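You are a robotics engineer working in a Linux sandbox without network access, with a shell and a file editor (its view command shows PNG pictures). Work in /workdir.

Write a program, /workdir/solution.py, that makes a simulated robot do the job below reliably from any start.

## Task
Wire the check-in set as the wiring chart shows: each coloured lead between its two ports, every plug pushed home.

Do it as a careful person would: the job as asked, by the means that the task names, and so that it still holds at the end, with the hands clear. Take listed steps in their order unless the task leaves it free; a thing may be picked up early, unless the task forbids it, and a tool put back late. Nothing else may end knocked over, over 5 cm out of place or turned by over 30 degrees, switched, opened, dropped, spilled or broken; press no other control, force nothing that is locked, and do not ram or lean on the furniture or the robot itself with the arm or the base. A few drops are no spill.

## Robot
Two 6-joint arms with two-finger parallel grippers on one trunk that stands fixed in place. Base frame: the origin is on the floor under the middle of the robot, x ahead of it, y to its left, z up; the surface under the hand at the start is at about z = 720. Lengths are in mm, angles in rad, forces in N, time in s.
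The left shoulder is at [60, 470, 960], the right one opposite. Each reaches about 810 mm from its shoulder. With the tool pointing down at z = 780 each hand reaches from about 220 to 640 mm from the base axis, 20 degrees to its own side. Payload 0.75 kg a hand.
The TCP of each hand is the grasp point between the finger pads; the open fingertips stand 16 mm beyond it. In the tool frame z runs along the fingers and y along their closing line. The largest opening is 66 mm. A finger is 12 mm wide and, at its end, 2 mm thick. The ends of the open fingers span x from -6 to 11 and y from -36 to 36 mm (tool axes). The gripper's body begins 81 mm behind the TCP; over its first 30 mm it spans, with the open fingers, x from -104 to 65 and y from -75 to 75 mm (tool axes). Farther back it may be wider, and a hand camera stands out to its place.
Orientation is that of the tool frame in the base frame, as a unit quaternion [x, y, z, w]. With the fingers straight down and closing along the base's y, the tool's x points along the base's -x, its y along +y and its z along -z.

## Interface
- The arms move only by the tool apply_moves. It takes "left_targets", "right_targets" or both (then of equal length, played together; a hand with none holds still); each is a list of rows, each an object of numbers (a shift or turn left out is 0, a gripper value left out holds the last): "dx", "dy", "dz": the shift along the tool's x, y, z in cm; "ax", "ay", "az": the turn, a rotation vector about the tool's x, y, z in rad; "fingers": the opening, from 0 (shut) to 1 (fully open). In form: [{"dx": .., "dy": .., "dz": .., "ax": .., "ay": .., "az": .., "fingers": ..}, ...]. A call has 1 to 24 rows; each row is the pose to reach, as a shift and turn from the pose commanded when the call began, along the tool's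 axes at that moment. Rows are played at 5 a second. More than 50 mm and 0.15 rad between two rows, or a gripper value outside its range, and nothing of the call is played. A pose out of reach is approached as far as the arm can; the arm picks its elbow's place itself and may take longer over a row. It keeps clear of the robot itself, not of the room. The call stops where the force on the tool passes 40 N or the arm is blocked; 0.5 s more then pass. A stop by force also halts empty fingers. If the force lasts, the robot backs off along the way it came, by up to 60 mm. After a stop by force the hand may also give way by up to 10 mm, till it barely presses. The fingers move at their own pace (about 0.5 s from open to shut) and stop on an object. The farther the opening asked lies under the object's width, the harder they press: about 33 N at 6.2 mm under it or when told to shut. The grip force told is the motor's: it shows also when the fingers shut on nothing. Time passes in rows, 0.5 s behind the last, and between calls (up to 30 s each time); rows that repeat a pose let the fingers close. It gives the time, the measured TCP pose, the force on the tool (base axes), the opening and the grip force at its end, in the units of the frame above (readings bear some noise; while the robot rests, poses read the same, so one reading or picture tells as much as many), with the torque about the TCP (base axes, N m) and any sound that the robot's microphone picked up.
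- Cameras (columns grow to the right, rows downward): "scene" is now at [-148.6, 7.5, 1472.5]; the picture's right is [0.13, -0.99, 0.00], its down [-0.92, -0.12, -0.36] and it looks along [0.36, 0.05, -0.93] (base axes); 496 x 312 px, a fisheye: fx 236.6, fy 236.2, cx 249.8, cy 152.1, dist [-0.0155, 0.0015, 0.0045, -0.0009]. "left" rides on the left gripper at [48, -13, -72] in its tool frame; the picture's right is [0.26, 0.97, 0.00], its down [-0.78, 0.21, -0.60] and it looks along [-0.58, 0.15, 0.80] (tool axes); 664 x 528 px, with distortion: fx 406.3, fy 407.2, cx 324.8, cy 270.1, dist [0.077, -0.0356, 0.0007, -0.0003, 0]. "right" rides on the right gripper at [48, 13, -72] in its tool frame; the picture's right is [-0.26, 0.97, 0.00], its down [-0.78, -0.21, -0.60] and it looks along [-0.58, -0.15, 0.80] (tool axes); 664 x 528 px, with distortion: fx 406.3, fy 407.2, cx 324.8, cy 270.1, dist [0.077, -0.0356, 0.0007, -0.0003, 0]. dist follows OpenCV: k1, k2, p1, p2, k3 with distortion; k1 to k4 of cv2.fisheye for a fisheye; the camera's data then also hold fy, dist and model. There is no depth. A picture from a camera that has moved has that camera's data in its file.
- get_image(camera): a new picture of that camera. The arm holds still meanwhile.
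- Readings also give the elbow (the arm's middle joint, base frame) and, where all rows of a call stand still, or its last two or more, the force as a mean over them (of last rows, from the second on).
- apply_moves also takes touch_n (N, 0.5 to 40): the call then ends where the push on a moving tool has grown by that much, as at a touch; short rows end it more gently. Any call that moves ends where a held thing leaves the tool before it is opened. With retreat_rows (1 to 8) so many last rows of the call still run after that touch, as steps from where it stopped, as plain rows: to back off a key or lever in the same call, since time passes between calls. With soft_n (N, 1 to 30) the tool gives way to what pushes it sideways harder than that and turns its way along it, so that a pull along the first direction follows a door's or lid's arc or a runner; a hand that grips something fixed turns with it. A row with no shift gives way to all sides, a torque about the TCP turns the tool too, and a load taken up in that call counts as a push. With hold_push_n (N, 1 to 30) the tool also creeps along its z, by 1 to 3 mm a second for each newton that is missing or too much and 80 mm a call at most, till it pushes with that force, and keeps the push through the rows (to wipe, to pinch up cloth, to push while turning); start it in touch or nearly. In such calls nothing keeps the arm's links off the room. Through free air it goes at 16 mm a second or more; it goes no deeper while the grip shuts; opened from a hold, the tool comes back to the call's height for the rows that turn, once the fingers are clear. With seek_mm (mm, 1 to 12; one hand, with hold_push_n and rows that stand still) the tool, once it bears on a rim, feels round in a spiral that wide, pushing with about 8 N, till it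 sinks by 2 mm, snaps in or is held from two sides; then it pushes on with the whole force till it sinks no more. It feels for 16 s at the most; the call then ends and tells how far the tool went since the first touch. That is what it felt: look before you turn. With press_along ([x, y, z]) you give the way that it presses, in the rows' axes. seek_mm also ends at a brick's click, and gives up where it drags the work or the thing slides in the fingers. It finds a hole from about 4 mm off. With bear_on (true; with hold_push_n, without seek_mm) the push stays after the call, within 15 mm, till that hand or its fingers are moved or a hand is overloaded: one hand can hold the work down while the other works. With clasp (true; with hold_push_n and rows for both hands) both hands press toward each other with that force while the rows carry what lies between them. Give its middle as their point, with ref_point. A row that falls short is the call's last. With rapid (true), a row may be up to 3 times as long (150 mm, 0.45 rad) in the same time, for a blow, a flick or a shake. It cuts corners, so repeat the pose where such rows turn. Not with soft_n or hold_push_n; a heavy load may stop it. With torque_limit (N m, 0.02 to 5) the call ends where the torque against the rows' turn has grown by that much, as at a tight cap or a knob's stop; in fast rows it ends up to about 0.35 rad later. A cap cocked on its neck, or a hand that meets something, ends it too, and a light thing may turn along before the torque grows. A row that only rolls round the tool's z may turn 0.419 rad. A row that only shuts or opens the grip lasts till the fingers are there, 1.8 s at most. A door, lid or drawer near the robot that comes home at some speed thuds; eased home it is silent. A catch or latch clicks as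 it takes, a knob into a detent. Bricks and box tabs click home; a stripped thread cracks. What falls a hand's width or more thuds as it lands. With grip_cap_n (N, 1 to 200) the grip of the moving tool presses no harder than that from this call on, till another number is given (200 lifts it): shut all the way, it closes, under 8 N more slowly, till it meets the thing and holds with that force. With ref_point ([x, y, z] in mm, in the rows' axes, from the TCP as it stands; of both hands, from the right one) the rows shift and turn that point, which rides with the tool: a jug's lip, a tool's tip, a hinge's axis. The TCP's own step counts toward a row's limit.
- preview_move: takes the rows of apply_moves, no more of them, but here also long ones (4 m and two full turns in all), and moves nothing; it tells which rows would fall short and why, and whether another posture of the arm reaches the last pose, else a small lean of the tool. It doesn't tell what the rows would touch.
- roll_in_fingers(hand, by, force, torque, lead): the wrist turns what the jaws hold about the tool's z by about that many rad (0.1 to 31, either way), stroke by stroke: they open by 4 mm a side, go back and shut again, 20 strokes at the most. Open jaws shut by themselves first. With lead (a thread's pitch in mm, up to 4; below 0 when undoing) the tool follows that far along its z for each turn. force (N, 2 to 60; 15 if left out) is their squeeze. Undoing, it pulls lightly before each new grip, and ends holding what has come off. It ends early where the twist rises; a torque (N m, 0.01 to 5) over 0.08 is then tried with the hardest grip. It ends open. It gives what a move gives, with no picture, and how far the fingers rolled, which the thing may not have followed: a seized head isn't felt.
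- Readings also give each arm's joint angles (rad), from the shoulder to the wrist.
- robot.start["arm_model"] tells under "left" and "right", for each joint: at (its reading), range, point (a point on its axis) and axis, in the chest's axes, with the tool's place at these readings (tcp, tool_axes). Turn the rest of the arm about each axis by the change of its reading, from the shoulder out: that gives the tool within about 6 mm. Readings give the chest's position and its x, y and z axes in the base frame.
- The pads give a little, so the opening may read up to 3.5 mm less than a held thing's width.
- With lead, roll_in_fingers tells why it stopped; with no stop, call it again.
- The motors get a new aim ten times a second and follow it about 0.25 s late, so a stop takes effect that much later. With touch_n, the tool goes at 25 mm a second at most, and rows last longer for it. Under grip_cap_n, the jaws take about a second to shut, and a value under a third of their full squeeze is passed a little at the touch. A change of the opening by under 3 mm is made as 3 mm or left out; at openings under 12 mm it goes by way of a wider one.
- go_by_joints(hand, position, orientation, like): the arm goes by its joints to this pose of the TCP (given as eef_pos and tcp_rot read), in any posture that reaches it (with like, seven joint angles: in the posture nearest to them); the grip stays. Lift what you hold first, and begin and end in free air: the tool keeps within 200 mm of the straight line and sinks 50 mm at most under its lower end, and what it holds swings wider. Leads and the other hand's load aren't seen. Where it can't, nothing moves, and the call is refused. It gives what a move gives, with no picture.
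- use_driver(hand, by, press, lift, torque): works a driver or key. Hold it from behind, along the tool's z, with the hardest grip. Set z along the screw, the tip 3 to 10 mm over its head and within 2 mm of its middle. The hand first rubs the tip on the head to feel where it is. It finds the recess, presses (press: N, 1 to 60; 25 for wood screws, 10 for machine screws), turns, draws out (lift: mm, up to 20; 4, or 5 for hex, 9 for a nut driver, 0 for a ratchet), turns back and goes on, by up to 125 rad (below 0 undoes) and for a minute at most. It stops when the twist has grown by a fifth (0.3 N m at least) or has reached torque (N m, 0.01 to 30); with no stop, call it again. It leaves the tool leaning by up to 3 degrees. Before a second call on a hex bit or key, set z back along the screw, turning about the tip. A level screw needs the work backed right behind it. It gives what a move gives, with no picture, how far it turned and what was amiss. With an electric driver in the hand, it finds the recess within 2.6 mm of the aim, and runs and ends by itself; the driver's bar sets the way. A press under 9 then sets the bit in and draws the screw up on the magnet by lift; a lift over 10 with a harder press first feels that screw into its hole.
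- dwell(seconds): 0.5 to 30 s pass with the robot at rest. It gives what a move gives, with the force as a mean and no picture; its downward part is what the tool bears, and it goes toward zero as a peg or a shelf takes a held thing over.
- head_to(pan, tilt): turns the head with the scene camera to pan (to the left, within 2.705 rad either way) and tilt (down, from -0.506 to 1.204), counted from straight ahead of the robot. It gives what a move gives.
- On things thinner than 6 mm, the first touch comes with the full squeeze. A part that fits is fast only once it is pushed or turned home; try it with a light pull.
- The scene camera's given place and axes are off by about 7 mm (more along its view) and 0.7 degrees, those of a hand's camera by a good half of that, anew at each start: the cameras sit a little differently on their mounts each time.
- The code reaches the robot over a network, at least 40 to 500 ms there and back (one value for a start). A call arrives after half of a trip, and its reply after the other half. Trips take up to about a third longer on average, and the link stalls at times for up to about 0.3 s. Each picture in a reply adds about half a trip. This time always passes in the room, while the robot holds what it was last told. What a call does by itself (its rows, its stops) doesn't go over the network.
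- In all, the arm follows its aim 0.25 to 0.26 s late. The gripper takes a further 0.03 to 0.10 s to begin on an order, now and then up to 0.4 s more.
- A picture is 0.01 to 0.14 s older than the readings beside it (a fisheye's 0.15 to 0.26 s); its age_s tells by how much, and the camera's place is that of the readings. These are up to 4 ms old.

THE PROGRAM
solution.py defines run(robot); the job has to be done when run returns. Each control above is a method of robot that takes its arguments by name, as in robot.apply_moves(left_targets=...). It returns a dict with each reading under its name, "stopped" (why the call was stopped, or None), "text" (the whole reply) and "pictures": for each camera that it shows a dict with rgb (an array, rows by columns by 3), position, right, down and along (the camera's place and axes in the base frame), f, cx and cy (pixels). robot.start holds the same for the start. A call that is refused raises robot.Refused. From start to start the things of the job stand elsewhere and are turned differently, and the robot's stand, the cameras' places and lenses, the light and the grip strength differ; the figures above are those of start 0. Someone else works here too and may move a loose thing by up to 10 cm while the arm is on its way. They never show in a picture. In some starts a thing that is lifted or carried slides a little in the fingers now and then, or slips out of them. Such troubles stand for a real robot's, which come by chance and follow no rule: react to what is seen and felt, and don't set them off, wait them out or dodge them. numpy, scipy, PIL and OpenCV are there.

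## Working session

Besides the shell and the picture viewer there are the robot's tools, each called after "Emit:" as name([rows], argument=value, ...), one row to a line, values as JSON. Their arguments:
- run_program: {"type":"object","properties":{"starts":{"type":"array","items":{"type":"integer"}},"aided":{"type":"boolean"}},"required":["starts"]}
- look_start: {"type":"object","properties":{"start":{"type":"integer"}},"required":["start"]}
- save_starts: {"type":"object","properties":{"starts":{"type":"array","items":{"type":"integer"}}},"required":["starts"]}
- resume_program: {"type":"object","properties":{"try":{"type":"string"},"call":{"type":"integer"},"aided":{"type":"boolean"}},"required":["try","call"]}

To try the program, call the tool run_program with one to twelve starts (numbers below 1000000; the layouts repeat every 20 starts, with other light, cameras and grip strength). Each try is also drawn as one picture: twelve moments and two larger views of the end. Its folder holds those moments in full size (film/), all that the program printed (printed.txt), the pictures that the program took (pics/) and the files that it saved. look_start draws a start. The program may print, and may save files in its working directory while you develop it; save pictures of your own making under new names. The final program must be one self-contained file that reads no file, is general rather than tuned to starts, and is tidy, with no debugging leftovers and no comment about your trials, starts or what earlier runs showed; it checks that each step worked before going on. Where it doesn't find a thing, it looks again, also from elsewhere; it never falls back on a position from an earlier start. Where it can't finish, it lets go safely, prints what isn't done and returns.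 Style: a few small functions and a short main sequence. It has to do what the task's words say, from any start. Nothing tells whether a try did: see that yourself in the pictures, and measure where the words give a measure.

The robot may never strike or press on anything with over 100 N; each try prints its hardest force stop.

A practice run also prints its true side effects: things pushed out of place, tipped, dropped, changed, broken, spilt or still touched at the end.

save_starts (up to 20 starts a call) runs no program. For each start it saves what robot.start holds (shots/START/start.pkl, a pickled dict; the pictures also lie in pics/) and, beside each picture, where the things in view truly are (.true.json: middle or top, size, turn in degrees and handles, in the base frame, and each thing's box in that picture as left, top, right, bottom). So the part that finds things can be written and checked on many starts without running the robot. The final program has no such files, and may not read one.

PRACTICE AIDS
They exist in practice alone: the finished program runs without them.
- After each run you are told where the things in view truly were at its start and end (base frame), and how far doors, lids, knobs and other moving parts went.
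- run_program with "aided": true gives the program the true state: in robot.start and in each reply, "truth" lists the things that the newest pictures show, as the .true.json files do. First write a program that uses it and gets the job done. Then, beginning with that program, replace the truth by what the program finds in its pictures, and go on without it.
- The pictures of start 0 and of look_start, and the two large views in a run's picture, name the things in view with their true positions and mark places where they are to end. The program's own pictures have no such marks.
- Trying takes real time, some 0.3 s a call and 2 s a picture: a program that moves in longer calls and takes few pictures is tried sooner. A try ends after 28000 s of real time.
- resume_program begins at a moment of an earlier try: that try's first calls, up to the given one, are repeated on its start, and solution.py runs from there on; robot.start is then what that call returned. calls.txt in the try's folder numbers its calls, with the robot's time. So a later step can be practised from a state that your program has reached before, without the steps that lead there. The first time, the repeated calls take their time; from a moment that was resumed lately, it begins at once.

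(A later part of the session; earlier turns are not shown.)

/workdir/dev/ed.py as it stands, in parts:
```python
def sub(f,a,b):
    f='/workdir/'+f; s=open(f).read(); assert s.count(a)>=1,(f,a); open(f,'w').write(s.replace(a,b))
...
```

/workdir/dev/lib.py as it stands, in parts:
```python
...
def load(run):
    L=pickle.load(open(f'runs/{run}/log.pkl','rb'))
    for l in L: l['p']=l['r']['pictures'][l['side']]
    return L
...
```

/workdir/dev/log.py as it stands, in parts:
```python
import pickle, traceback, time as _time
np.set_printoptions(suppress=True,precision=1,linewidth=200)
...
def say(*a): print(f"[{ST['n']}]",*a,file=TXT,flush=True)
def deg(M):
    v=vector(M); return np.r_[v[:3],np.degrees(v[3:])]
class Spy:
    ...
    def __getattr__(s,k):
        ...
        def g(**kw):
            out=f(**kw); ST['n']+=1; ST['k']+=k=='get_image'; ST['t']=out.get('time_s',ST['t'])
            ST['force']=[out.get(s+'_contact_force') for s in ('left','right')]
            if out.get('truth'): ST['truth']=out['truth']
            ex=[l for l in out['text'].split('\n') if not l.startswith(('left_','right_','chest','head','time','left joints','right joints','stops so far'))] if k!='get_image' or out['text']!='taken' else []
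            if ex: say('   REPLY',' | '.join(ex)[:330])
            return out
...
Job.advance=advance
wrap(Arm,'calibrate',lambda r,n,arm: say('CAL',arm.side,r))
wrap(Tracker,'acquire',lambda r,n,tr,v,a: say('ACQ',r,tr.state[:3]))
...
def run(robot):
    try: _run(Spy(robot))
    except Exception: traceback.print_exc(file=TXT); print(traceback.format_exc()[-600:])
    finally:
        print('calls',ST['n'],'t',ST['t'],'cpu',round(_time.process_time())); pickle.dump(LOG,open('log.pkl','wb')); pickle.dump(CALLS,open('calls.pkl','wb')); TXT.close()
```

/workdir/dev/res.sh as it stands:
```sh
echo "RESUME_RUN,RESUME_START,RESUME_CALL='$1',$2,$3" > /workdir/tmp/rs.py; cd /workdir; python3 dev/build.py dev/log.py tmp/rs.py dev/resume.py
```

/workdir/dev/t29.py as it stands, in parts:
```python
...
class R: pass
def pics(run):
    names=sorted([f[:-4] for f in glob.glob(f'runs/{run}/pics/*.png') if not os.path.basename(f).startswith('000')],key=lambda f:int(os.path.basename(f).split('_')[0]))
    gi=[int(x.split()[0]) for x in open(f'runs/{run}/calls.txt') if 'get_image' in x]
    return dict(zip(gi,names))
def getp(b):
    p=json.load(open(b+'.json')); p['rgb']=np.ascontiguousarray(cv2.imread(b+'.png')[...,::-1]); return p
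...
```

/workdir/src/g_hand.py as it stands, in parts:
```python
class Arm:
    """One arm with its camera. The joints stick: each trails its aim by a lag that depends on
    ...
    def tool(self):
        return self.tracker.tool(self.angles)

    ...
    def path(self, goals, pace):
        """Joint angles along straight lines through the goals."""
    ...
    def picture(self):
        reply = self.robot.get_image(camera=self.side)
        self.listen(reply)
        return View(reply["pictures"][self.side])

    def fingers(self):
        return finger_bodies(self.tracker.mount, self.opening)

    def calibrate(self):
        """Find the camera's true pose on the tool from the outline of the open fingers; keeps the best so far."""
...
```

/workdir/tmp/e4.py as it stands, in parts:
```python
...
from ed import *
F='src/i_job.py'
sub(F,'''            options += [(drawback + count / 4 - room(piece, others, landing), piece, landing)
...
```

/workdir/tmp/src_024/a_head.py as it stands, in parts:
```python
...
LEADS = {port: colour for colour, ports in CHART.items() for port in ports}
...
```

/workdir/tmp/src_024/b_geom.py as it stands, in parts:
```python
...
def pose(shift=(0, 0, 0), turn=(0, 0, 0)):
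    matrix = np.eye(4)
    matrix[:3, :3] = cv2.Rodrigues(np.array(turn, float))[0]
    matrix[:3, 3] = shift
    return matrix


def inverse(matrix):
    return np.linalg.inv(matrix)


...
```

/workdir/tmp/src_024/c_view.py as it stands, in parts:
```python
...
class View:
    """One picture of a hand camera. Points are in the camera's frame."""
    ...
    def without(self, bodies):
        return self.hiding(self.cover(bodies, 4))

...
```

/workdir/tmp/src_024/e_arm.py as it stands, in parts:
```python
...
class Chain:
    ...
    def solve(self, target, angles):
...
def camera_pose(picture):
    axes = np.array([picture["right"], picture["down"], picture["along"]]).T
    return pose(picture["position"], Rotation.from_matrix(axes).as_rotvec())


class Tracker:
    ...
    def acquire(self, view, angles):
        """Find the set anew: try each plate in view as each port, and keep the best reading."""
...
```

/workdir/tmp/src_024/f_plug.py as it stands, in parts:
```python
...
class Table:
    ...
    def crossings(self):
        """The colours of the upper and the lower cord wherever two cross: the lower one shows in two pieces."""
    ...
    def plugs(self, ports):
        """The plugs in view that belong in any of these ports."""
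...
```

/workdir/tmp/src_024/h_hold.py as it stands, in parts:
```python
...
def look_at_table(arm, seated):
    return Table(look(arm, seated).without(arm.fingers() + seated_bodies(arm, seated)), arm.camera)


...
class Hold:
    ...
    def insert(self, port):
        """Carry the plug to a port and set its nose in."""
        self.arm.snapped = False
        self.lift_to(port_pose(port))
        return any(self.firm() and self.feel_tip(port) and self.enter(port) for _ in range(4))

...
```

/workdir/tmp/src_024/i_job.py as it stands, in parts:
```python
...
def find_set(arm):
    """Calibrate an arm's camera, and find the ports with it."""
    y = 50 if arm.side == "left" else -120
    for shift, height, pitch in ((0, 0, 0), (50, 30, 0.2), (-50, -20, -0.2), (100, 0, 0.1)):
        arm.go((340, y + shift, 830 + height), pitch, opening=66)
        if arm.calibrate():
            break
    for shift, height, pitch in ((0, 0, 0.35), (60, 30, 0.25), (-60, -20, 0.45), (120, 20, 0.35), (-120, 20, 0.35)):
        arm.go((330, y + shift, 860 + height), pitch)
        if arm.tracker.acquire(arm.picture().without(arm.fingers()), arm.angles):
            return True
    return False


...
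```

```bash
cd /workdir; cat > tmp/e.py <<'E'
import sys; sys.path.insert(0,'dev')
from ed import *
sub('src/i_job.py','''        if arm.calibrate():
            break
''','''        arm.calibrate()
        if arm.agreement > 0.8:
            break
''')
sub('src/i_job.py','''        if arm.tracker.acquire(arm.picture()''','''        if arm.agreement > 0.55 and arm.tracker.acquire(arm.picture()''')
sub('dev/log.py',"say('CAL',arm.side,r)","say('CAL',arm.side,round(arm.agreement,2),deg(inverse(arm.given)@arm.tracker.mount))")
sub('dev/log.py',"            out=f(**kw); ST['n']+=1;","            faulthandler.cancel_dump_traceback_later(); out=f(**kw); faulthandler.dump_traceback_later(45,repeat=True,file=TXT); ST['n']+=1;")
sub('dev/log.py',"import pickle, traceback,","import faulthandler, resource, pickle, traceback,")
sub('dev/log.py',"'cpu',round(_time.process_time()))","'cpu',round(_time.process_time()),'MB',resource.getrusage(0).ru_maxrss//1024); faulthandler.cancel_dump_traceback_later()")
E
python3 tmp/e.py; cat > tmp/t.py <<'E'
import sys,re,time; sys.path.insert(0,'dev')
from t29 import *
import faulthandler; faulthandler.dump_traceback_later(60,exit=True)
# replay start 43's search pictures without joint angles: use the given camera poses
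run='024_start43'; R.start=pickle.load(open('shots/43/start.pkl','rb')); R.start.setdefault('text','')
P=pics(run); arms={s:Arm(R,s) for s in('left','right')}
found=[]
for n,b in P.items():
    p=getp(b); side=b.split('_')[-1]; arm=arms[side]; arm.picture=lambda:View(p)
    arm.angles=arm.chain.solve(camera_pose(p)@inverse(arm.given),arm.angles)
    if n in(4,9): arm.calibrate(); continue
    if n in(6,11): print(arm.tracker.acquire(View(p).without(arm.fingers()),arm.angles),arm.tracker.state[:3]); continue
    t=time.time(); tb=look_at_table(arm,set()); c=list(tb.crossings()); f=tb.plugs(list(LEADS)); found+=f
    print(n,side,arm.tool[:3,3],c,[(q.colour,q.kind.width,q.pose[:2,3].round().tolist(),round(float(q.quality),2)) for q in f],round(time.time()-t,1),flush=True)
import resource; print(resource.getrusage(0).ru_maxrss//1024)
E
python3 tmp/t.py
```

```text
True [ 519.76 -108.54   -0.04]
True [526.69 -97.56   0.01]
13 right [-169.97 -405.1   120.26] [] [] 0.3
15 right [-165.22 -301.59  120.43] [] [('red', 12.9, [-75.0, -336.0], 1.0)] 0.4
17 right [-167.72 -191.18  119.34] [] [('red', 12.9, [-45.0, -207.0], 1.0), ('blue', 15.9, [-118.0, -177.0], 0.84), ('red', 12.9, [-75.0, -336.0], 0.5)] 0.6
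19 right [-170.87  -80.48  120.17] [] [('orange', 16.9, [-40.0, -63.0], 0.95), ('orange', 14.0, [-101.0, 53.0], 0.91), ('blue', 15.9, [-118.0, -177.0], 0.88)] 0.7
21 right [-171.69   30.41  120.02] [] [('orange', 14.0, [-101.0, 53.0], 1.0), ('blue', 15.9, [-71.0, -3.0], 0.95), ('orange', 16.9, [-41.0, -62.0], 0.85)] 0.6
23 right [-168.3   139.83  119.4 ] [] [('green', 16.9, [-33.0, 199.0], 0.9), ('orange', 14.0, [-101.0, 54.0], 0.85)] 0.8
26 left [-168.14  247.65  117.24] [] [('green', 16.9, [-34.0, 199.0], 1.0), ('green', 14.0, [-22.0, 331.0], 0.98)] 0.5
28 left [-168.01  359.62  119.69] [] [('green', 14.0, [-22.0, 331.0], 1.0)] 0.3
30 left [-203.97  297.08  180.98] [] [('green', 14.0, [-22.0, 331.0], 0.89), ('green', 16.9, [-34.0, 199.0], 0.67)] 0.4
32 left [-206.06  183.74  178.86] [] [('green', 16.9, [-34.0, 200.0], 0.95), ('green', 14.0, [-22.0, 331.0], 0.94)] 0.4
34 left [-203.16   75.15  178.81] [] [('orange', 14.0, [-101.0, 53.0], 1.0), ('green', 16.9, [-33.0, 199.0], 0.98), ('blue', 15.9, [-71.0, -3.0], 0.82)] 0.8
37 right [-204.56  -36.04  177.  ] [] [('blue', 15.9, [-71.0, -3.0], 1.0), ('orange', 16.9, [-41.0, -63.0], 0.93)] 0.7
39 right [-202.89 -145.07  178.12] [] [('orange', 16.9, [-41.0, -63.0], 1.0), ('red', 12.9, [-45.0, -207.0], 1.0), ('blue', 15.9, [-118.0, -178.0], 0.71)] 0.6
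41 right [-205.22 -253.02  181.67] [] [('red', 12.9, [-45.0, -207.0], 1.0), ('red', 12.9, [-75.0, -336.0], 0.94)] 0.5
43 right [-203.96 -364.16  179.08] [] [('red', 12.9, [-75.0, -335.0], 0.8)] 0.2
175
```

```bash
cd /workdir; for s in 40 41 42 44 45 46 47 48 50 51; do echo "== $s"; cat runs/024_start$s/printed.txt; done
```

```text
== 40
[43] r20 rDC [-119, -218, -22] f0.2 NOIN@5 f0.1 NOIN@5 f0.4 NOIN@5 f-1.2 in@6 ok@12s/0.5,1.0 x-0.0 POWER
[177] r25 rDC [-35, -107, 22] f1.5 in@3 ok@13/1.9,-0.7 x-0.0 DC IN
[253] l30 oC [-35, 141, -4] f-0.2 in@12 ok@12s/0.7,-0.2 x0.2 KEY WRITER
[327] r35 oA [-41, 9, -8] f1.1 in@6 ok@22s/1.1,-1.6 x-0.6 USB 2
[406] l30 gA [-22, 92, 11] f1.1 in@9 ok@18s/1.3,-0.7 x-0.2 USB 1
[484] l30 gC [-48, 221, 10] f0.2 in@9 ok@13s/0.8,-0.8 x-0.5 PRINTER
[557] r30 bLAN [-65, -22, 5] f0.8 in@3 ok@13/1.4,-0.6 x0.2 LAN 2
[623] r30 bLAN [-57, -154, 2] f0.6 in@3 ok@13/1.6,-0.3 x-0.2 DOOR LOCKS
review x-0.1 x-0.0 x-0.1 x0.2 x-0.5 x-0.3 x-1.3 x0.0
All leads are plugged in.
calls 703 t 1164.4 cpu 72
== 41
[43] r25 bLAN [-61, -56, -1] f0.6 in@3 NO@40ssssssss/-1.7,-1.0 x-2.5++ retake ok@12/1.2,-0.6 x-0.4 DOOR LOCKS
[141] r30 bLAN [-58, 80, 27] f0.9 in@3 ok@15/1.7,-0.3 x-0.2 LAN 2
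[235] l30 gC [-182, 218, 24] f0.3 in@12 ok@15/0.8,-0.6 x-0.2 PRINTER
[314] r30 gA [-129, 82, -36] f1.1 NOIN@5 f1.1 in@6 ok@18/0.3,-0.6 x-1.2 USB 1
[415] r30 oA [-87, -79, -30] L(4,0,0,33)r5 f1.3 in@9 ok@18/0.5,-0.8 x-1.4 USB 2
[499] l30 oC [-60, 172, 13] f0.3 in@15 ok@12/0.4,-0.4 x-0.2 KEY WRITER
[571] r30 rDC [-124, -135, -6] f-0.5 in@6 ok@12s/-0.7,0.0 x-0.9 DC IN
[637] r20 rDC [-136, -271, -34] f-0.8 in@6 ok@12s/-0.4,0.5 x-0.5 POWER
review x-0.8 x-0.4 x-1.0 x-0.2 x-1.6 x-1.7 x-1.0 x-0.8
All leads are plugged in.
calls 716 t 1275.1 cpu 77
== 42
[43] r30 bLAN [-136, -51, -20] f0.4 in@3 ok@13s/0.9,-0.8 x0.4 DOOR LOCKS
[119] r30 bLAN [-92, 72, 44] put
[158] r30 bLAN [-45, -45, 4] f1.0 in@3 ok@13/1.5,-0.7 x0.2 LAN 2
[234] l30 gA [-119, 127, -20] f-0.3 in@6 ok@13/0.9,-0.8 x-0.9 USB 1
[311] l30 gC [-70, 255, 9] f-1.8 in@6 ok@12/0.6,-0.5 x-0.8 PRINTER
[392] l25 oC [-19, 127, -33] f-0.3 in@9 ok@12s/0.6,-0.2 x-0.3 KEY WRITER
[468] l30 oA [-80, 12, -27] f1.3 in@6 ok@18s/1.4,-0.7 x-0.3 USB 2
[542] r30 rDC [-22, -246, -17] f1.1 in@3 ok@13/1.7,-1.0 x0.3 DC IN
[606] r16 rDC [-61, -374, -46] f0.7 in@3 ok@13s/1.4,-0.6 x0.5 POWER
review x0.4 x-0.1 x0.2 x0.1 x0.3 x-0.1 x0.8 x-0.7
All leads are plugged in.
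calls 685 t 1062.6 cpu 81
== 44
[43] r30 rDC [-22, -197, -5] f1.5 in@3 ok@13/1.6,-1.1 x0.4 DC IN
[121] r20 rDC [-33, -330, -29] f0.9 in@3 ok@12s/1.6,-0.5 x-0.1 POWER
[197] r30 oA [-107, -48, -9] f1.0 in@6 ok@18/1.0,-0.6 x0.0 USB 2
[273] l30 oC [-87, 81, -21] f-0.7 in@9 ok@12/0.8,-0.1 x0.6 KEY WRITER
[347] r30 bLAN [-19, -27, -26] f0.7 in@3 ok@15/1.5,-0.3 x0.2 LAN 2
[455] r30 bLAN [-78, -142, -6] missing1 f0.3 in@3 ok@12s/1.2,-0.3 x-0.5 DOOR LOCKS
[525] l30 gA [-103, 191, -1] L(39,0,0,0)r5 f0.3 in@6 ok@15/1.4,-0.3 x-0.6 USB 1
[600] l30 gC [-99, 327, 43] nofeel nofeel nofeel nofeel put
[686] l30 gC [-46, 291, 20] nofeel f-1.5 NOIN@0 nofeel f-1.2 in@6 ok@13/1.1,-0.7 x-0.5 PRINTER
review x-0.5 x0.8 x-0.5 x-0.7 x0.3 x-0.4 x-0.1 x0.1
All leads are plugged in.
calls 831 t 1155.0 cpu 88
== 45
[44] l30 oC [-66, 31, -21] f-0.1 in@12 ok@13/0.6,-0.2 x-0.2 KEY WRITER
[123] r30 oA [-76, -86, -38] f1.1 in@6 ok@15/1.2,-0.5 x-0.3 USB 2
[205] r30 rDC [-10, -230, -35] f0.9 NOIN@5 f1.5 in@9 ok@22/1.4,-0.6 x-0.2 DC IN
[308] r20 rDC [-86, -338, -42] f0.9 in@3 ok@12s/1.5,-0.8 x0.2 POWER
[382] l30 gA [-78, 96, 10] f1.1 NOIN@0 f0.8 in@6 ok@13/1.4,-1.1 x-0.1 USB 1
[491] l30 gC [-111, 227, 17] f-0.3 in@9 ok@13s/0.7,-0.6 x-0.2 PRINTER
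[564] r30 bLAN [-60, -35, -6] f1.1 in@3 ok@15/2.5,0.2 x0.1 LAN 2
[631] r30 bLAN [-75, -166, -6] f0.5 in@3 ok@13/0.8,-0.3 x-0.1 DOOR LOCKS
review x-0.2 x-0.5 x-0.5 x-0.3 x-0.3 x-0.9 x-0.9 x-0.4
All leads are plugged in.
calls 711 t 1135.5 cpu 77
== 46
[46] l30 oC [-39, 121, -33] f-0.3 in@12 ok@12/1.0,-0.5 x-0.2 KEY WRITER
[123] r30 oA [-112, 11, -33] L(-4,0,0,33)r5 f1.0 in@9 ok@15/0.5,-0.0 x0.2 USB 2
[208] l35 gA [-10, 268, 1] f0.9 in@6 ok@13/1.4,-0.8 x-0.4 USB 1
[286] DRAW gC [-25, 373, 43] drag l0.5 [-72, 329, 43] by [-49.5 -30. ] L(0,0,21)r5 w2.6
[315] l30 gC [-73, 342, 42] f-0.7 in@6 ok@12/0.8,-0.4 x-0.5 PRINTER
[391] r16 rDC [-13, -339, 2] f0.3 in@3 ok@12s/1.3,0.5 x-0.2 POWER
[460] r30 rDC [-18, -209, -6] f1.7 in@9 ok@15/1.6,-1.0 x0.1 DC IN
[533] r30 bLAN [-39, -1, -15] f0.8 in@3 ok@13s/1.0,-0.8 x0.1 LAN 2
[598] r30 bLAN [-76, -125, 1] L(12,0,0,32)r5 f0.6 in@3 ok@13s/0.8,-0.7 x-0.5 DOOR LOCKS
review x0.1 x-0.0 x-0.1 x0.1 x0.1 x-0.2 x-0.8 x-0.6
All leads are plugged in.
calls 681 t 997.9 cpu 73
== 47
[44] l30 oC [-53, 74, 2] f-0.1 in@12 ok@13/0.8,-0.4 x0.3 KEY WRITER
[123] l30 gA [-86, 241, -13] f1.4 in@12 ok@13/1.3,-0.6 x-0.4 USB 1
[206] l30 gC [-60, 369, 46] f0.2 in@6 ok@12/0.7,-0.5 x-0.3 PRINTER
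[278] r30 bLAN [-18, -156, 0] f0.5 in@3 ok@13s/0.9,-0.3 x-0.0 DOOR LOCKS
[352] r16 rDC [-8, -243, 6] f0.6 in@3 ok@12s/1.0,-0.1 x-0.1 POWER
[422] r30 rDC [-24, -111, 12] f1.7 in@3 ok@13/1.6,-0.7 x-0.4 DC IN
[494] r30 bLAN [-21, -25, 0] f0.8 in@3 ok@15/1.4,-0.5 x-0.2 LAN 2
[565] r30 oA [-47, -63, -28] L(0,-4,12,0)r5 f1.0 in@6 ok@15/0.8,-0.7 x0.0 USB 2
review x-0.3 x-0.4 x-0.1 x-0.8 x0.1 x-0.5 x-0.9 x-0.3
All leads are plugged in.
calls 649 t 932.9 cpu 71
== 48
[44] l30 gC [-77, 256, 5] f-0.5 in@12 ok@15s/0.4,-0.4 x-0.0 PRINTER
[126] r8 rDC [-72, -331, 1] put
[162] r16 rDC [-43, -304, 4] f1.1 in@6 ok@12s/1.2,-0.6 x0.1 POWER
[238] r30 rDC [-75, -199, 1] f2.0 in@3 ok@13/1.6,-0.8 x0.4 DC IN
[312] r30 bLAN [-83, -46, -3] f0.7 in@3 ok@13/1.1,-0.5 x-0.3 DOOR LOCKS
[385] r30 bLAN [-75, 89, 45] f1.1 in@3 ok@13/1.4,-0.5 x-0.1 LAN 2
[456] l30 gA [-65, 122, -13] f0.5 in@9 ok@13/1.4,-0.5 x-0.1 USB 1
[529] l30 oC [-55, 46, 20] f-0.1 in@12 ok@13/1.0,-0.6 x0.3 KEY WRITER
[598] DRAW oA [-15, -78, -34] drag l0.5 [-96, -25, -31] by [-59.9   0. ] L(0,0,21)r5 w2.6
[616] r30 oA [-70, -66, -39] L(20,0,0,33)r4 f1.5 in@6 ok@22/0.4,-1.1 x-0.5 USB 2
review x-0.4 x-0.5 x0.2 x-0.4 x-0.2 x-0.3 x-0.4 x-0.3
All leads are plugged in.
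calls 708 t 1030.0 cpu 80
== 50
[44] l25 gC [-56, 208, -26] put
[75] l30 gA [-115, 89, -27] f0.3 in@6 ok@13/1.1,-0.5 x-0.3 USB 1
[156] l30 gC [-42, 211, -6] f-0.8 NOIN@5 f-0.9 in@6 ok@12s/0.7,-0.3 x-0.2 PRINTER
[253] l30 oC [-55, 18, 8] f-0.3 in@15 ok@15/0.6,-0.6 x-0.2 KEY WRITER
[332] r30 bLAN [-105, -22, 0] L(8,0,0,32)r3 f0.8 in@3 ok@15/1.2,-0.5 x0.1 LAN 2
[412] r30 oA [-41, -109, -45] f1.0 in@3 ok@15/1.6,-0.9 x0.0 USB 2
[481] r30 rDC [-72, -208, -15] f1.5 in@3 ok@13/2.0,-0.6 x0.0 DC IN
[549] r30 bLAN [-91, -159, -44] f0.2 in@3 ok@13s/1.4,-0.6 x-0.3 DOOR LOCKS
[614] r20 rDC [-106, -338, -51] f0.7 in@6 ok@13s/1.5,-0.1 x0.2 POWER
review x0.2 x-0.3 x-0.0 x-0.2 x0.0 x-0.4 x-0.5 x-0.6
All leads are plugged in.
calls 693 t 1103.2 cpu 79
== 51
[47] r30 bLAN [-14, -55, -7] f-0.0 in@3 ok@13/1.3,-0.4 x0.0 LAN 2
[127] r20 bLAN [-29, -186, -7] f0.3 in@3 ok@13s/0.9,-0.2 x-0.8 DOOR LOCKS
[222] l30 gA [-44, 98, 5] f-0.0 in@6 ok@18/1.0,-1.2 x-0.5 USB 1
[301] l30 gC [-55, 230, 5] nofeel nofeel nofeel f-0.4 in@9 ok@13/1.0,-0.6 x-0.6 PRINTER
[422] r16 rDC [-117, -110, 30] f1.3 in@3 ok@13s/1.4,-1.2 x0.1 DC IN
[499] r16 rDC [-60, -241, -5] f-0.1 in@6 ok@12s/0.9,-0.5 x-0.7 POWER
[569] r30 oA [-72, 41, 18] f0.9 in@6 ok@13/1.4,-0.6 x-0.1 USB 2
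[639] l30 oC [-112, 169, 14] f-0.1 NOIN@15 f-0.1 NOIN@15 f-0.0 NOIN@15 f0.0 in@15 ok@18/0.7,-0.5 x0.5 KEY WRITER
review x-0.6 x0.2 x-0.6 x-0.6 x-0.2 x-0.4 x-0.7 x-0.5
All leads are plugged in.
calls 858 t 991.3 cpu 82
```

```bash
cd /workdir; awk -F'[][]' '$2>=600 && $2<=760' runs/024_start44/log.txt | grep -v creep | cut -c1-190 | head -70; echo; awk -F'[][]' '$2>=301 && $2<=385' runs/024_start51/log.txt | grep -v creep | cut -c1-190
```

```text
[600] OVER {('orange', 'blue'): 4, ('red', 'blue'): 14}
[600] SEARCH from 594 [('gC', [-99, 327, 43], 0.56)]
[600] LAND Landing(along=0, across=0, height=0, opening=30.0) 5.0
[600] PICK [600] l30 gC [-99, 327, 43]
[612]   refit (36, 53) [ 0.9 -1.  -0.5  0.3 -0.4 -0.2] tips [-16.9   1.3  18.4]
[614]   refit (32, 49) [ 0.5  0.1 -0.2 -0.  -0.2 -0. ] tips [-15.2   0.1   0.1]
[617]   nose [-98.6  44.  -13.    0.1   0.2  42.9] in [ 14.    0.5 -14.5   0.    0.3   0.2] (29, 35) 1 m 0 True True w 12.7 
[617] PICKED True 12.7 (29, 35)
[619]   nose [-45.1   3.   37.7   0.   -0.5   0.5] in [ 14.5   0.2 -14.7   0.   -0.5   0.1] (28, 36) 1 m 17 True True w 12.7 
[621]   nose [-31.   -0.3   5.4  -0.1  -0.9  -0. ] in [ 14.8   0.3 -14.7   0.1  -1.3  -0. ] (29, 36) 1 m 31 True True w 12.7 
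[623]   nose [-20.1   0.8   3.8   0.1   0.6  -0.2] in [ 14.8   0.3 -15.    0.1  -0.7   0. ] (26, 36) 1 m 30 True True w 12.7 
[632]    press 5 0 [ 1.6 -0.4 -0.9] [0.4 0.3 0.1] 12.7
[633]   nose [ 1.6 -0.3  4.8  0.4  0.3  0.2] in [ 14.8   0.3 -15.    0.1  -0.7   0. ] (20, 38) 2 m 24 False True w 12.7 
[633] FELT PRINTER False [0. 0. 0.]
[635]   nose [-33.4  -2.3   5.2   0.4  -0.2  -0.2] in [ 15.    0.4 -15.    0.2  -0.8   0.1] (31, 36) 1 m 29 True True w 12.7 
[637]   nose [-19.4   0.7   6.1   0.1   0.1  -0. ] in [ 15.2   0.4 -15.2   0.2  -0.9   0.1] (30, 36) 1 m 24 True True w 12.7 
[646]    press 5 0 [ 2.2 -1.1 -1.2] [-0.1  0.2  0.1] 12.7
[647]   nose [ 2.  -1.4  4.5 -0.1  0.2  0.1] in [ 15.2   0.4 -15.2   0.2  -0.9   0.1] (21, 36) 2 m 24 False True w 12.7 
[647] FELT PRINTER False [0. 0. 0.]
[649]   nose [-31.5  -1.    4.   -0.1  -0.3  -0.3] in [ 15.3   0.4 -15.    0.2  -1.3  -0.1] (27, 39) 1 m 31 True True w 12.7 
[651]   nose [-20.2   1.7   5.    0.1  -0.8   0.3] in [ 15.4   0.4 -15.    0.3  -1.9  -0.2] (26, 39) 1 m 27 True True w 12.7 
[660]    press 5 0 [ 2.  -0.8 -0.3] [0.3 0.4 0.1] 12.7
[661]   nose [ 2.2 -1.1  5.5  0.3  0.4  0.1] in [ 15.4   0.4 -15.    0.3  -1.9  -0.2] (19, 38) 2 m 25 False True w 12.7 
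[661] FELT PRINTER False [0. 0. 0.]
[663]   nose [-32.2   0.1   6.8  -0.2   0.3  -0.1] in [ 15.2   0.3 -14.9   0.3  -1.6  -0.2] (28, 39) 1 m 27 True True w 12.7 
[665]   nose [-19.6   0.5   4.5   0.3   0.9   0.3] in [ 15.2   0.4 -15.2   0.4  -0.8  -0. ] (27, 39) 1 m 26 True True w 12.7 
[674]    press 5 0 [ 2.  -0.8 -0.9] [0.3 0.1 0. ] 12.7
[675]   nose [ 1.4 -1.3  4.7  0.3  0.1 -0. ] in [ 15.2   0.4 -15.2   0.4  -0.8  -0. ] (20, 36) 2 m 24 False True w 12.7 
[675] FELT PRINTER False [0. 0. 0.]
[677]   nose [-43.7   1.   41.1  -0.1  -0.3  -0.3] in [ 15.    0.1 -14.9   0.2  -1.2  -0.4] (26, 38) 1 m 19 True True w 12.7 
[679]   nose [-39.8  -1.5 -20.6   0.   -0.3  -0. ] in [ 15.2   0.4 -15.    0.3  -1.4  -0. ] (28, 38) 1 m 35 True True w 12.7 
[682] PUT [-45.  288.5   0. ]
[682] DONE [600] l30 gC [-99, 327, 43] nofeel nofeel nofeel nofeel put
[686] OVER {('orange', 'blue'): 4, ('red', 'blue'): 14}
[686] SEARCH from 682 [('gC', [-46, 291, 20], 0.56)]
[686] LAND Landing(along=0, across=0, height=0, opening=30.0) 5.0
[686] PICK [686] l30 gC [-46, 291, 20]
[697]   refit (29, 54) [ 0.4  0.  -0.5  0.2 -0.2 -0.3] tips [-17.4  -0.6  18.1]
[699]   refit (32, 50) [ 0.2 -0.1 -0.1  0.  -0.2  0.2] tips [-15.7  -0.6   0.4]
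[702]   nose [-43.8   6.9 -14.3   0.4  -0.6  20.5] in [ 14.9   0.6 -14.7   0.   -0.8   0.8] (34, 35) 1 m 0 True True w 12.7 
[702] PICKED True 12.7 (34, 35)
[704]   nose [-44.5  -0.4  38.6   0.2   0.2   0.2] in [ 14.6   0.4 -14.6   0.   -0.7   0.8] (24, 35) 1 m 19 True True w 12.7 
[706]   nose [-33.5  -0.8   5.3   0.1  -0.   -0.2] in [ 15.    0.4 -14.9   0.1  -0.7   0.7] (29, 37) 1 m 32 True True w 12.7 
[708]   nose [-19.1   1.4   5.   -0.   -0.8  -0. ] in [ 15.3   0.4 -15.    0.1  -1.5   0.4] (25, 37) 1 m 26 True True w 12.7 
[717]    press 5 0 [ 1.9 -0.8 -1.4] [0.1 0.2 0.3] 12.7
[718]   nose [ 1.8 -1.1  4.3  0.1  0.2  0.3] in [ 15.3   0.4 -15.    0.1  -1.5   0.4] (21, 36) 2 m 24 False True w 12.7 
[718] FELT PRINTER False [0. 0. 0.]
[720]   nose [-32.2  -0.9   5.6  -0.2   0.2  -0.5] in [ 15.3   0.3 -15.    0.2  -1.5   0.1] (28, 36) 1 m 30 True True w 12.7 
[722]   nose [-21.    0.5   5.2   0.2   0.6   0.3] in [ 15.4   0.5 -15.1   0.2  -1.2   0.6] (30, 36) 1 m 29 True True w 12.7 
[731]    press 5 0 [ 2.   0.1 -1.8] [0.4 0.4 0.3] 12.7
[732]   nose [ 1.5 -0.7  4.2  0.5  0.1 -0.5] in [ 15.    0.2 -14.7   0.3  -1.5  -0.2] (26, 39) 2 m 23 True True w 12.7 
[734] FELT PRINTER True [-1.5 -0.2  1. ]
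[736]   nose [-31.3  -0.2  -0.5   0.3  -0.6  -0.5] in [ 15.2   0.2 -14.7   0.3  -2.2  -0.3] (29, 39) 1 m 33 True True w 12.7 
[738]   nose [-18.8   1.   -0.7  -0.1   0.8   0.9] in [ 15.2   0.4 -15.1   0.3  -1.1   0.2] (29, 38) 1 m 30 True True w 12.7 
[744]   nose [-11.2   1.5  -2.3   0.2   0.3  -0.3] in [ 15.4   0.3 -15.2   0.5  -1.2  -0. ] (27, 36) 1 m 28 True True w 12.7 
[751]   nose [-3.   0.1 -0.8  0.1  0.2 -0.3] in [ 15.4   0.3 -15.2   0.5  -1.2  -0. ] (24, 39) 2 m 25 False True w 12.7 
[751] ENTER PRINTER False
[753]   nose [-33.1   0.5   7.6  -0.1  -0.3  -0.4] in [ 15.4   0.3 -15.1   0.5  -1.6  -0.1] (32, 39) 1 m 28 True True w 12.7 
[755]   nose [-18.7   1.9   5.    0.1  -0.3   0.2] in [ 15.5   0.3 -15.2   0.6  -1.7  -0.2] (28, 38) 1 m 25 True True w 12.7 

[301] LAND Landing(along=0, across=0, height=0, opening=30.0) 5.0
[301] PICK [301] l30 gC [-55, 230, 5]
[309]   refit (42, 53) [ 1.1 -0.3 -0.2  0.3 -0.3  0.4] tips [-16.9  -0.6  18.3]
[311]   refit (39, 48) [ 0.5 -0.1 -0.   0.1 -0.3 -0.2] tips [-16.7  -1.9   0.2]
[314]   nose [-51.2  51.8 -14.6   0.5   0.1   4.4] in [ 16.2   0.4 -14.4   0.2   0.1  -0.5] (30, 33) 1 m 0 True True w 12.8 
[314] PICKED True 12.8 (30, 33)
[316]   nose [-45.1  -0.3  40.2   0.   -1.1  -0.9] in [ 16.4   0.2 -14.3   0.3  -1.1  -1.2] (25, 34) 1 m 24 True True w 12.8 
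[318]   nose [-31.1  -1.7   4.4  -0.3   1.2   0.1] in [ 16.3   0.3 -14.5   0.2  -0.2  -0.8] (29, 34) 1 m 29 True True w 12.8 
[320]   nose [-20.   -1.5   5.4  -0.4   0.1   0.2] in [ 16.3   0.3 -14.6   0.1  -0.1  -0.9] (30, 34) 1 m 21 True True w 12.8 
[329]    press 5 0 [ 2.  -1.1  0.4] [0.  0.1 0.8] 12.8
[330]   nose [ 1.9 -1.   5.9 -0.   0.   0.7] in [ 16.3   0.3 -14.6   0.1  -0.1  -0.9] (21, 34) 2 m 21 False True w 12.8 
[330] FELT PRINTER False [0. 0. 0.]
[332]   nose [-32.2   0.8   5.4  -0.1   0.1   0.4] in [ 16.2   0.3 -14.5   0.1   0.1  -0.8] (30, 33) 1 m 29 True True w 12.8 
[334]   nose [-21.3  -0.9   5.1  -0.1  -0.   -0.3] in [ 16.4   0.2 -14.6   0.1  -0.2  -1. ] (28, 33) 1 m 19 True True w 12.8 
[343]    press 5 0 [ 1.5 -0.6 -0.6] [0.1 0.1 0. ] 12.8
[344]   nose [ 1.3 -0.7  4.7  0.1  0.1  0. ] in [ 16.4   0.2 -14.6   0.1  -0.2  -1. ] (20, 35) 2 m 24 False True w 12.8 
[344] FELT PRINTER False [0. 0. 0.]
[346]   nose [-31.4   1.1   4.7   0.1   0.   -0. ] in [ 16.4   0.3 -14.5   0.   -0.1  -0.9] (28, 34) 1 m 28 True True w 12.8 
[348]   nose [-21.1   0.4   6.2   0.    0.1  -0. ] in [ 16.5   0.4 -14.7   0.1  -0.3  -0.7] (30, 34) 1 m 25 True True w 12.8 
[357]    press 5 0 [ 1.2 -0.7 -1.1] [ 0.1 -0.   0.5] 12.8
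[358]   nose [ 1.3 -1.   4.1  0.2 -0.   0.5] in [ 16.5   0.4 -14.7   0.1  -0.3  -0.7] (19, 34) 2 m 24 False True w 12.8 
[358] FELT PRINTER False [0. 0. 0.]
[360]   nose [-32.8   0.4   5.6  -0.2  -0.1  -0. ] in [ 16.4   0.3 -14.5   0.1  -0.2  -0.7] (27, 34) 1 m 31 True True w 12.8 
[362]   nose [-19.8  -0.4   5.7   0.   -0.1   0.1] in [ 16.5   0.3 -14.6   0.   -0.3  -0.9] (30, 34) 1 m 26 True True w 12.8 
[371]    press 5 0 [ 1.  -1.4 -0.7] [-0.2  0.2  0.5] 12.8
[372]   nose [ 0.4 -1.9  5.1  0.1 -0.5 -0. ] in [ 15.7  -0.  -14.2   0.2  -0.9  -1.5] (24, 35) 2 m 27 True True w 12.8 
[374] FELT PRINTER True [-0.4 -0.1  0.3]
[376]   nose [-31.1  -0.8   0.8  -0.1   0.3   0.2] in [ 16.    0.2 -14.1   0.1  -0.7  -1. ] (29, 34) 1 m 30 True True w 12.8 
[378]   nose [-19.9   0.7  -0.9  -0.3   0.7   0.4] in [ 16.1   0.3 -14.4   0.1  -0.   -0.8] (29, 33) 1 m 33 True True w 12.8 
[384]   nose [-11.4  -0.1  -1.   -0.    0.2  -0.2] in [ 16.4   0.3 -14.7   0.1  -0.1  -0.8] (28, 33) 1 m 26 True True w 12.8 
```

```bash
cd /workdir; cat dev/vv.py; python3 dev/vv.py 4 2 170 024_start44:623,633,647,751 024_start51:320,330,344,358; cp tmp/a.png tmp/b.png; RAW=1 python3 dev/vv.py 4 2 170 024_start44:623,633,647,751 024_start51:320,330,344,358; python3 -c "
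import cv2,numpy as np
cv2.imwrite('tmp/a.png',np.vstack([cv2.imread('tmp/b.png'),cv2.imread('tmp/a.png')]))"
```

```text
import sys; sys.path.insert(0,'dev')
from v import *
# vv.py cols scale size run:n,n ... 
cols=int(sys.argv[1]); sc=float(sys.argv[2]); sz=int(sys.argv[3]); ims=[]
for spec in sys.argv[4:]:
    run,ns=spec.split(':'); L=getlog(run)
    for i in map(int,ns.split(',')):
        l=L[min(k for k in L if k>=i)]; v,p=getview(run,l); cam=l['tool']@l['mount']
        im=cv2.resize(p['rgb'],None,fx=sc,fy=sc,interpolation=cv2.INTER_CUBIC if sc>1 else cv2.INTER_AREA)
        if not os.environ.get('RAW'):
            near=apply(inverse(cam),PORT_EDGES[:,0]); dots(im,v.project(near[near[:,2]>30]),(255,0,255),sc)
            for col,k,c,m in sorted(l['fits'],key=lambda f:f[3][0])[-1:]: dots(im,v.project(apply(c,outline(Kind(*k),c)[:,0])),(255,255,0),sc)
        if sz:
            u=v.project(apply(inverse(l['mount']),[-10,0,16])); im=cv2.getRectSubPix(im,(int(sz*sc),int(sz*sc)),tuple(u*sc))
        im=np.ascontiguousarray(im[::-1,::-1]); cv2.putText(im,f"{run[9:]}:{l['n']} m{l['m']}",(5,18),0,.6,(0,255,255),2); ims.append(im)
sheet(ims,cols,flip=False)
```

View /workdir/tmp/a.png

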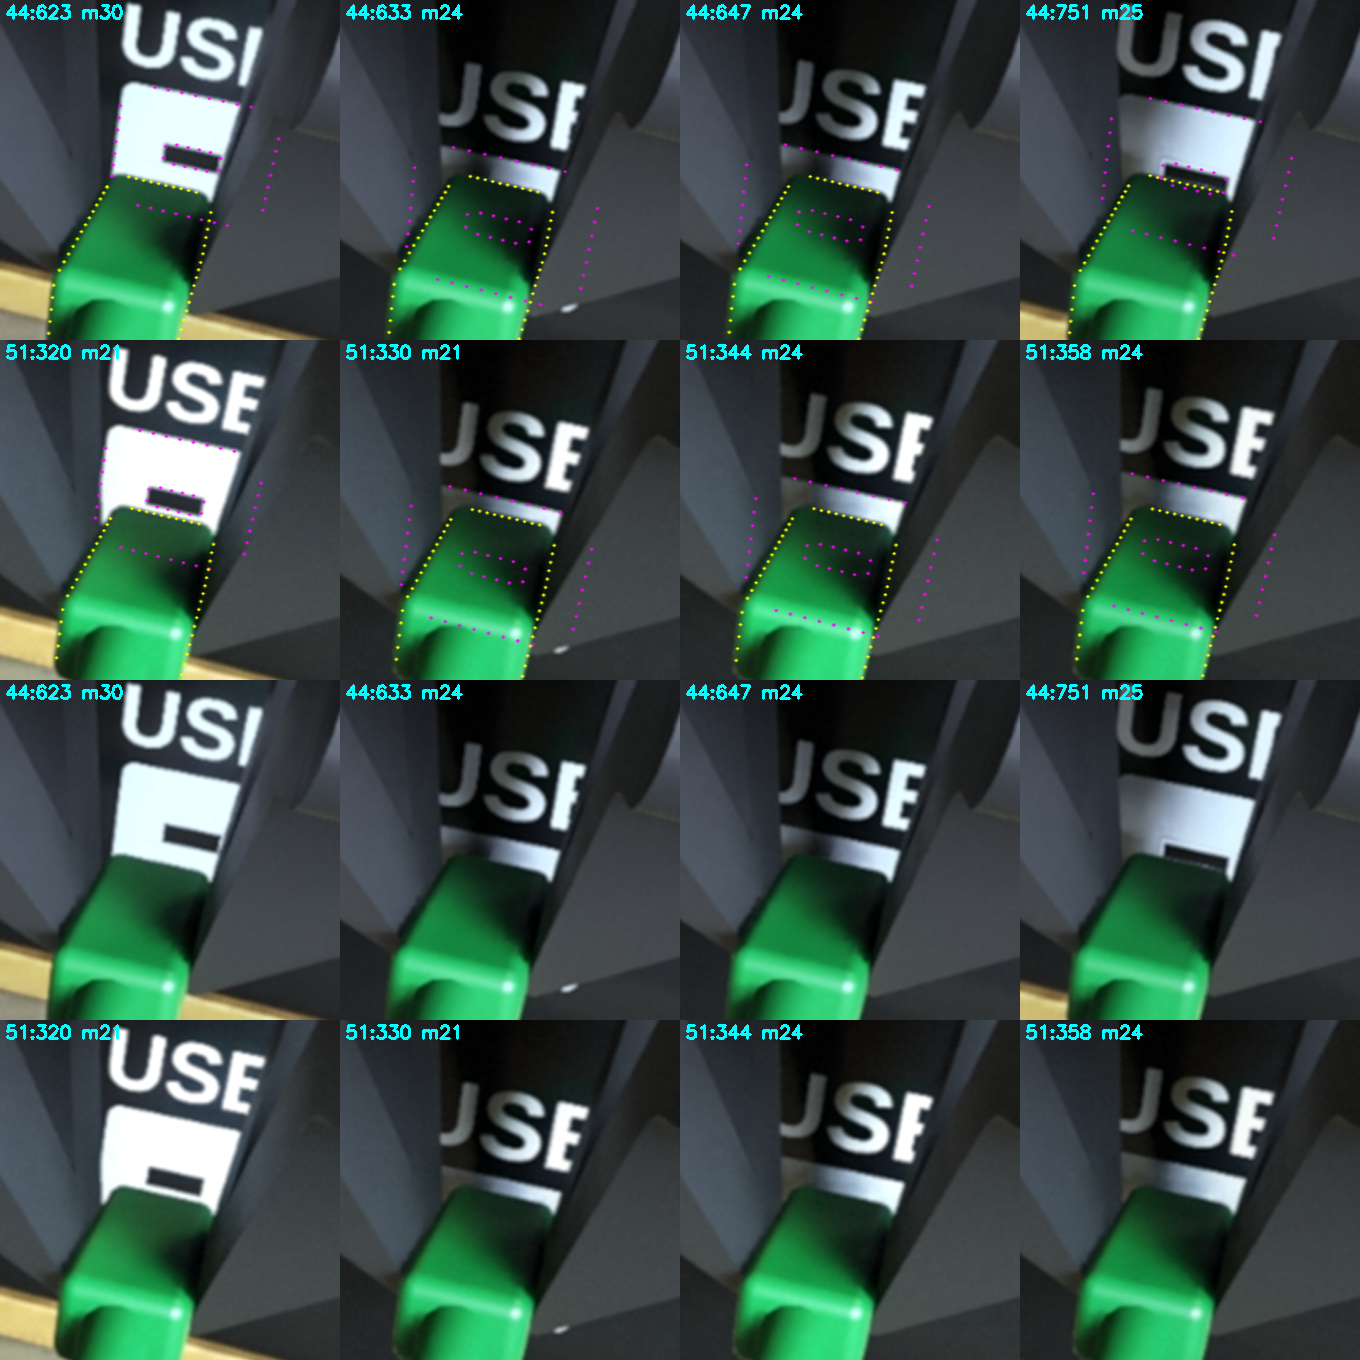

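```bash
cd /workdir; awk -F'[][]' '$2>=660 && $2<=840' runs/024_start51/log.txt | grep -E 'press|FELT|ENTER|REPLY|creep (3.0|1.6)' | cut -c1-150; for s in 40 41 42 44 45 46 47 48 50; do echo == $s; grep -B6 -A3 'ENTER KEY WRITER' runs/024_start$s/log.txt | grep -E 'press|snap' | awk '{printf "%s ", $0; print ""}' | cut -c1-60 | sed 's/ *\[ *-\?[0-9.]* *-\?[0-9.]* *-\?[0-9.]* *\] *[0-9.]* *$//' | tr -s ' ' | tr '\n' ';'; echo; done
```

```text
[665]    press 5 0 [ 0.2 -2.3 -0.7] [-0.1  0.2  0.1] 12.8
[668] FELT KEY WRITER True [-0.1 -0.   0. ]
[689]    creep 1.6 [-0.4 -1.2 -0.4] [0.8 0.3]
[690]    creep 3.0 [-0.3 -1.2 -0.4] [1.3 0.5]
[691]    press 3 0 [ 0.4 -1.  -0.1] [-0.1  0.  -0.2] 12.8
[692]    press 6 0.5 [ 1.  -1.  -0.4] [-0.2 -0.1  0.1] 12.8
[693]    press 9 1.5 [ 1.1 -0.9 -0.3] [-0.1 -0.1  0.3] 12.8
[694]    press 12 2.5 [ 1.2 -0.9 -0.4] [-0.  -0.   0.3] 12.8
[695]    press 15 3 [ 1.4 -0.6 -0.6] [0.1 0.  0.2] 12.8
[697] ENTER KEY WRITER False
[710]    press 5 0 [-0.2 -0.8 -1.2] [-0.2  0.   0.2] 12.8
[713] FELT KEY WRITER True [-0.1 -0.   0. ]
[734]    creep 1.6 [-0.6 -0.8 -0.3] [ 0.6 -0.5]
[735]    creep 3.0 [ 0.1 -1.2 -0.3] [ 0.9 -0.4]
[736]    press 3 0 [ 0.3 -1.2 -0.3] [ 0.1  0.4 -0. ] 12.8
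[737]    press 6 0.5 [ 0.4 -1.1 -0.2] [-0.   0.3  0.4] 12.8
[738]    press 9 1.5 [ 0.7 -1.  -0.3] [0.1 0.1 0.4] 12.8
[739]    press 12 2.5 [ 0.8 -0.9 -0.3] [0.1 0.1 0.4] 12.8
[740]    press 15 3 [ 0.9 -0.8 -0.4] [0.2 0.1 0.4] 12.8
[742] ENTER KEY WRITER False
[755]    press 5 0 [-0.3 -1.4 -1.1] [-0.   0.2  0.3] 12.8
[758] FELT KEY WRITER True [-0. -0.  0.]
[779]    creep 1.6 [-0.8 -0.4 -0.2] [ 1.  -0.4]
[780]    creep 3.0 [-0.6 -0.6 -0.3] [ 1.2 -0.3]
[781]    press 3 0 [ 0.1 -0.9 -0.1] [-0.2  0.  -0.1] 12.8
[782]    press 6 0.5 [ 0.7 -0.9 -0.1] [-0.4 -0.1  0.3] 12.8
[783]    press 9 1.5 [ 0.8 -1.  -0.2] [-0.2 -0.1  0.1] 12.8
[784]    press 12 2.5 [ 0.8 -0.9 -0.2] [-0.1  0.1  0.1] 12.8
[785]    press 15 3 [ 1.1 -0.8 -0.3] [-0.  -0.1  0.4] 12.8
[787] ENTER KEY WRITER False
[800]    press 5 0 [ 0.1 -1.7 -1.3] [-0.1  0.2  0.2] 12.8
[803] FELT KEY WRITER True [ 0.  0. -0.]
[824]    creep 1.6 [-1.3 -0.4 -0.5] [1.6 0.4]
[825]    creep 3.0 [-0.9 -0.8 -0.4] [1.7 0.6]
[826]    press 3 0 [-0.4 -1.  -0.2] [ 0.   0.2 -0. ] 12.8
[827]    press 6 0.5 [ 0.5 -0.8 -0.2] [-0.2  0.   0.3] 12.8
[828]    press 9 1.5 [ 1.  -0.6 -0.4] [0.2 0.  0. ] 12.8
[829]    press 12 2.5 [ 1.9 -0.5 -0.4] [-0.  -0.1  0.2] 12.8
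[830]    press 15 3 [ 2.1 -0.5 -0.5] [0.1 0.1 0.1] 12.8
[830] ENTER KEY WRITER True
[831]    press 12 3 [ 2.  -0.5 -0.5] [ 0.3  0.  -0.1] 12.8
[832]    press 13 4.5 [ 3.7 -0.2 -0.5] [ 0.  -0.2  0.2] 12.8
[833]    press 15 4 [ 3.8 -0.1 -0.6] [0.3 0.  0.1] 12.8
[834]    REPLY heard: snap
[834]    press 18 6 [ 6.6 -0.2 -0.4] [ 0.3 -0.1  0.1] 12.8
[835]    press 16 3 [ 6.7 -0.2 -0.5] [0.1 0.1 0.4] 12.8
== 40
[305] press 3 0 [ 0.9 -0.8 -0. ];[306] press 6 0.5 [ 1.2 -0.6 -0.1];[307] press 9 1.5 [ 1.2 -0.6 -0.1];[308] REPLY heard: snap ;[308] press 12 2.5 [6.2 0. 0.1];[309] press 16 3 [ 6.7 -0.1 -0.2];
== 41
[551] press 3 0 [-0.1 -1.5 -0.5];[552] press 6 0.5 [ 0.1 -1.5 -0.5];[553] press 9 1.5 [ 0.2 -1.4 -0.6];[554] press 12 2.5 [ 0.8 -1.1 -0.7];[555] press 15 3 [ 3.7 -0.3 -0.5];[556] REPLY heard: snap ;[556] press 12 3 [ 5.8 -0.3 -0.3];[557] press 16 3 [ 6.4 -0.3 -0.4];
== 42
[445] press 3 0 [ 0.8 -1.2 -0.4];[446] press 6 0.5 [ 0.9 -1.1 -0.3];[447] press 9 1.5 [ 2.5 -0.6 -0.2];[448] REPLY heard: snap ;[448] press 12 3 [ 6.5 -0.3 -0.1];
== 44
[325] press 3 0 [ 0.9 -0.7 -0.1];[326] press 6 0.5 [ 1.2 -0.8 -0.2];[327] press 9 1.5 [ 2.4 -0.5 -0.2];[328] REPLY heard: snap ;[328] press 12 3 [ 5.3 -0.4 -0.2];[329] press 16 3 [ 6.8 -0.2 -0.1];
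== 45
[97] press 3 0 [-0. -1.4 -0.2];[98] press 6 0.5 [ 0.4 -1. -0.2];[99] press 9 1.5 [ 0.8 -0.9 -0.2];[100] press 12 2.5 [ 2.5 -0.3 -0.3];[101] press 12 3 [ 2.8 -0.2 -0.4];[102] REPLY heard: snap ;[102] press 13 4.5 [ 6.6 -0.3 -0.2];
== 46
[99] press 3 0 [ 0.9 -0.8 -0.2];[100] press 6 0.5 [ 0.9 -0.8 -0.3];[101] press 9 1.5 [ 1.5 -0.6 -0.2];[102] REPLY heard: snap ;[102] press 12 2.5 [ 6.2 0.2 -0.1];[103] press 16 3 [ 7. 0.1 -0.5];
== 47
[96] press 3 0 [ 0.5 -1.3 0.1];[97] press 6 0.5 [ 0.9 -1.1 -0.1];[98] press 9 1.5 [ 1. -1.1 -0.2];[99] press 12 2.5 [ 3. -0.4 -0.3];[100] press 12 3 [ 3.1 -0.4 -0.3];[101] REPLY heard: snap ;[101] press 13 4.5 [ 5.8 -0.2 -0.1];
== 48
[583] press 3 0 [ 0.8 -1. -0.4];[584] press 6 0.5 [ 1. -1. -0.5];[585] press 9 1.5 [ 1.1 -0.8 -0.5];[586] press 12 2.5 [ 3.7 -0.3 -0.6];[587] press 12 3 [ 3.8 -0.4 -0.7];[588] REPLY heard: snap ;[588] press 13 4.5 [ 6.8 -0.4 -0.6];
== 50
[309] press 3 0 [ 0.2 -1.3 -0.6];[310] press 6 0.5 [ 0.3 -1.3 -0.6];[311] press 9 1.5 [ 1.1 -0.9 -0.6];[312] press 12 2.5 [ 1.1 -0.9 -0.6];[313] REPLY heard: snap ;[313] press 15 3 [ 6.5 0.2 -0.3];[314] press 16 3 [ 6.6 0.1 -0.6];
```

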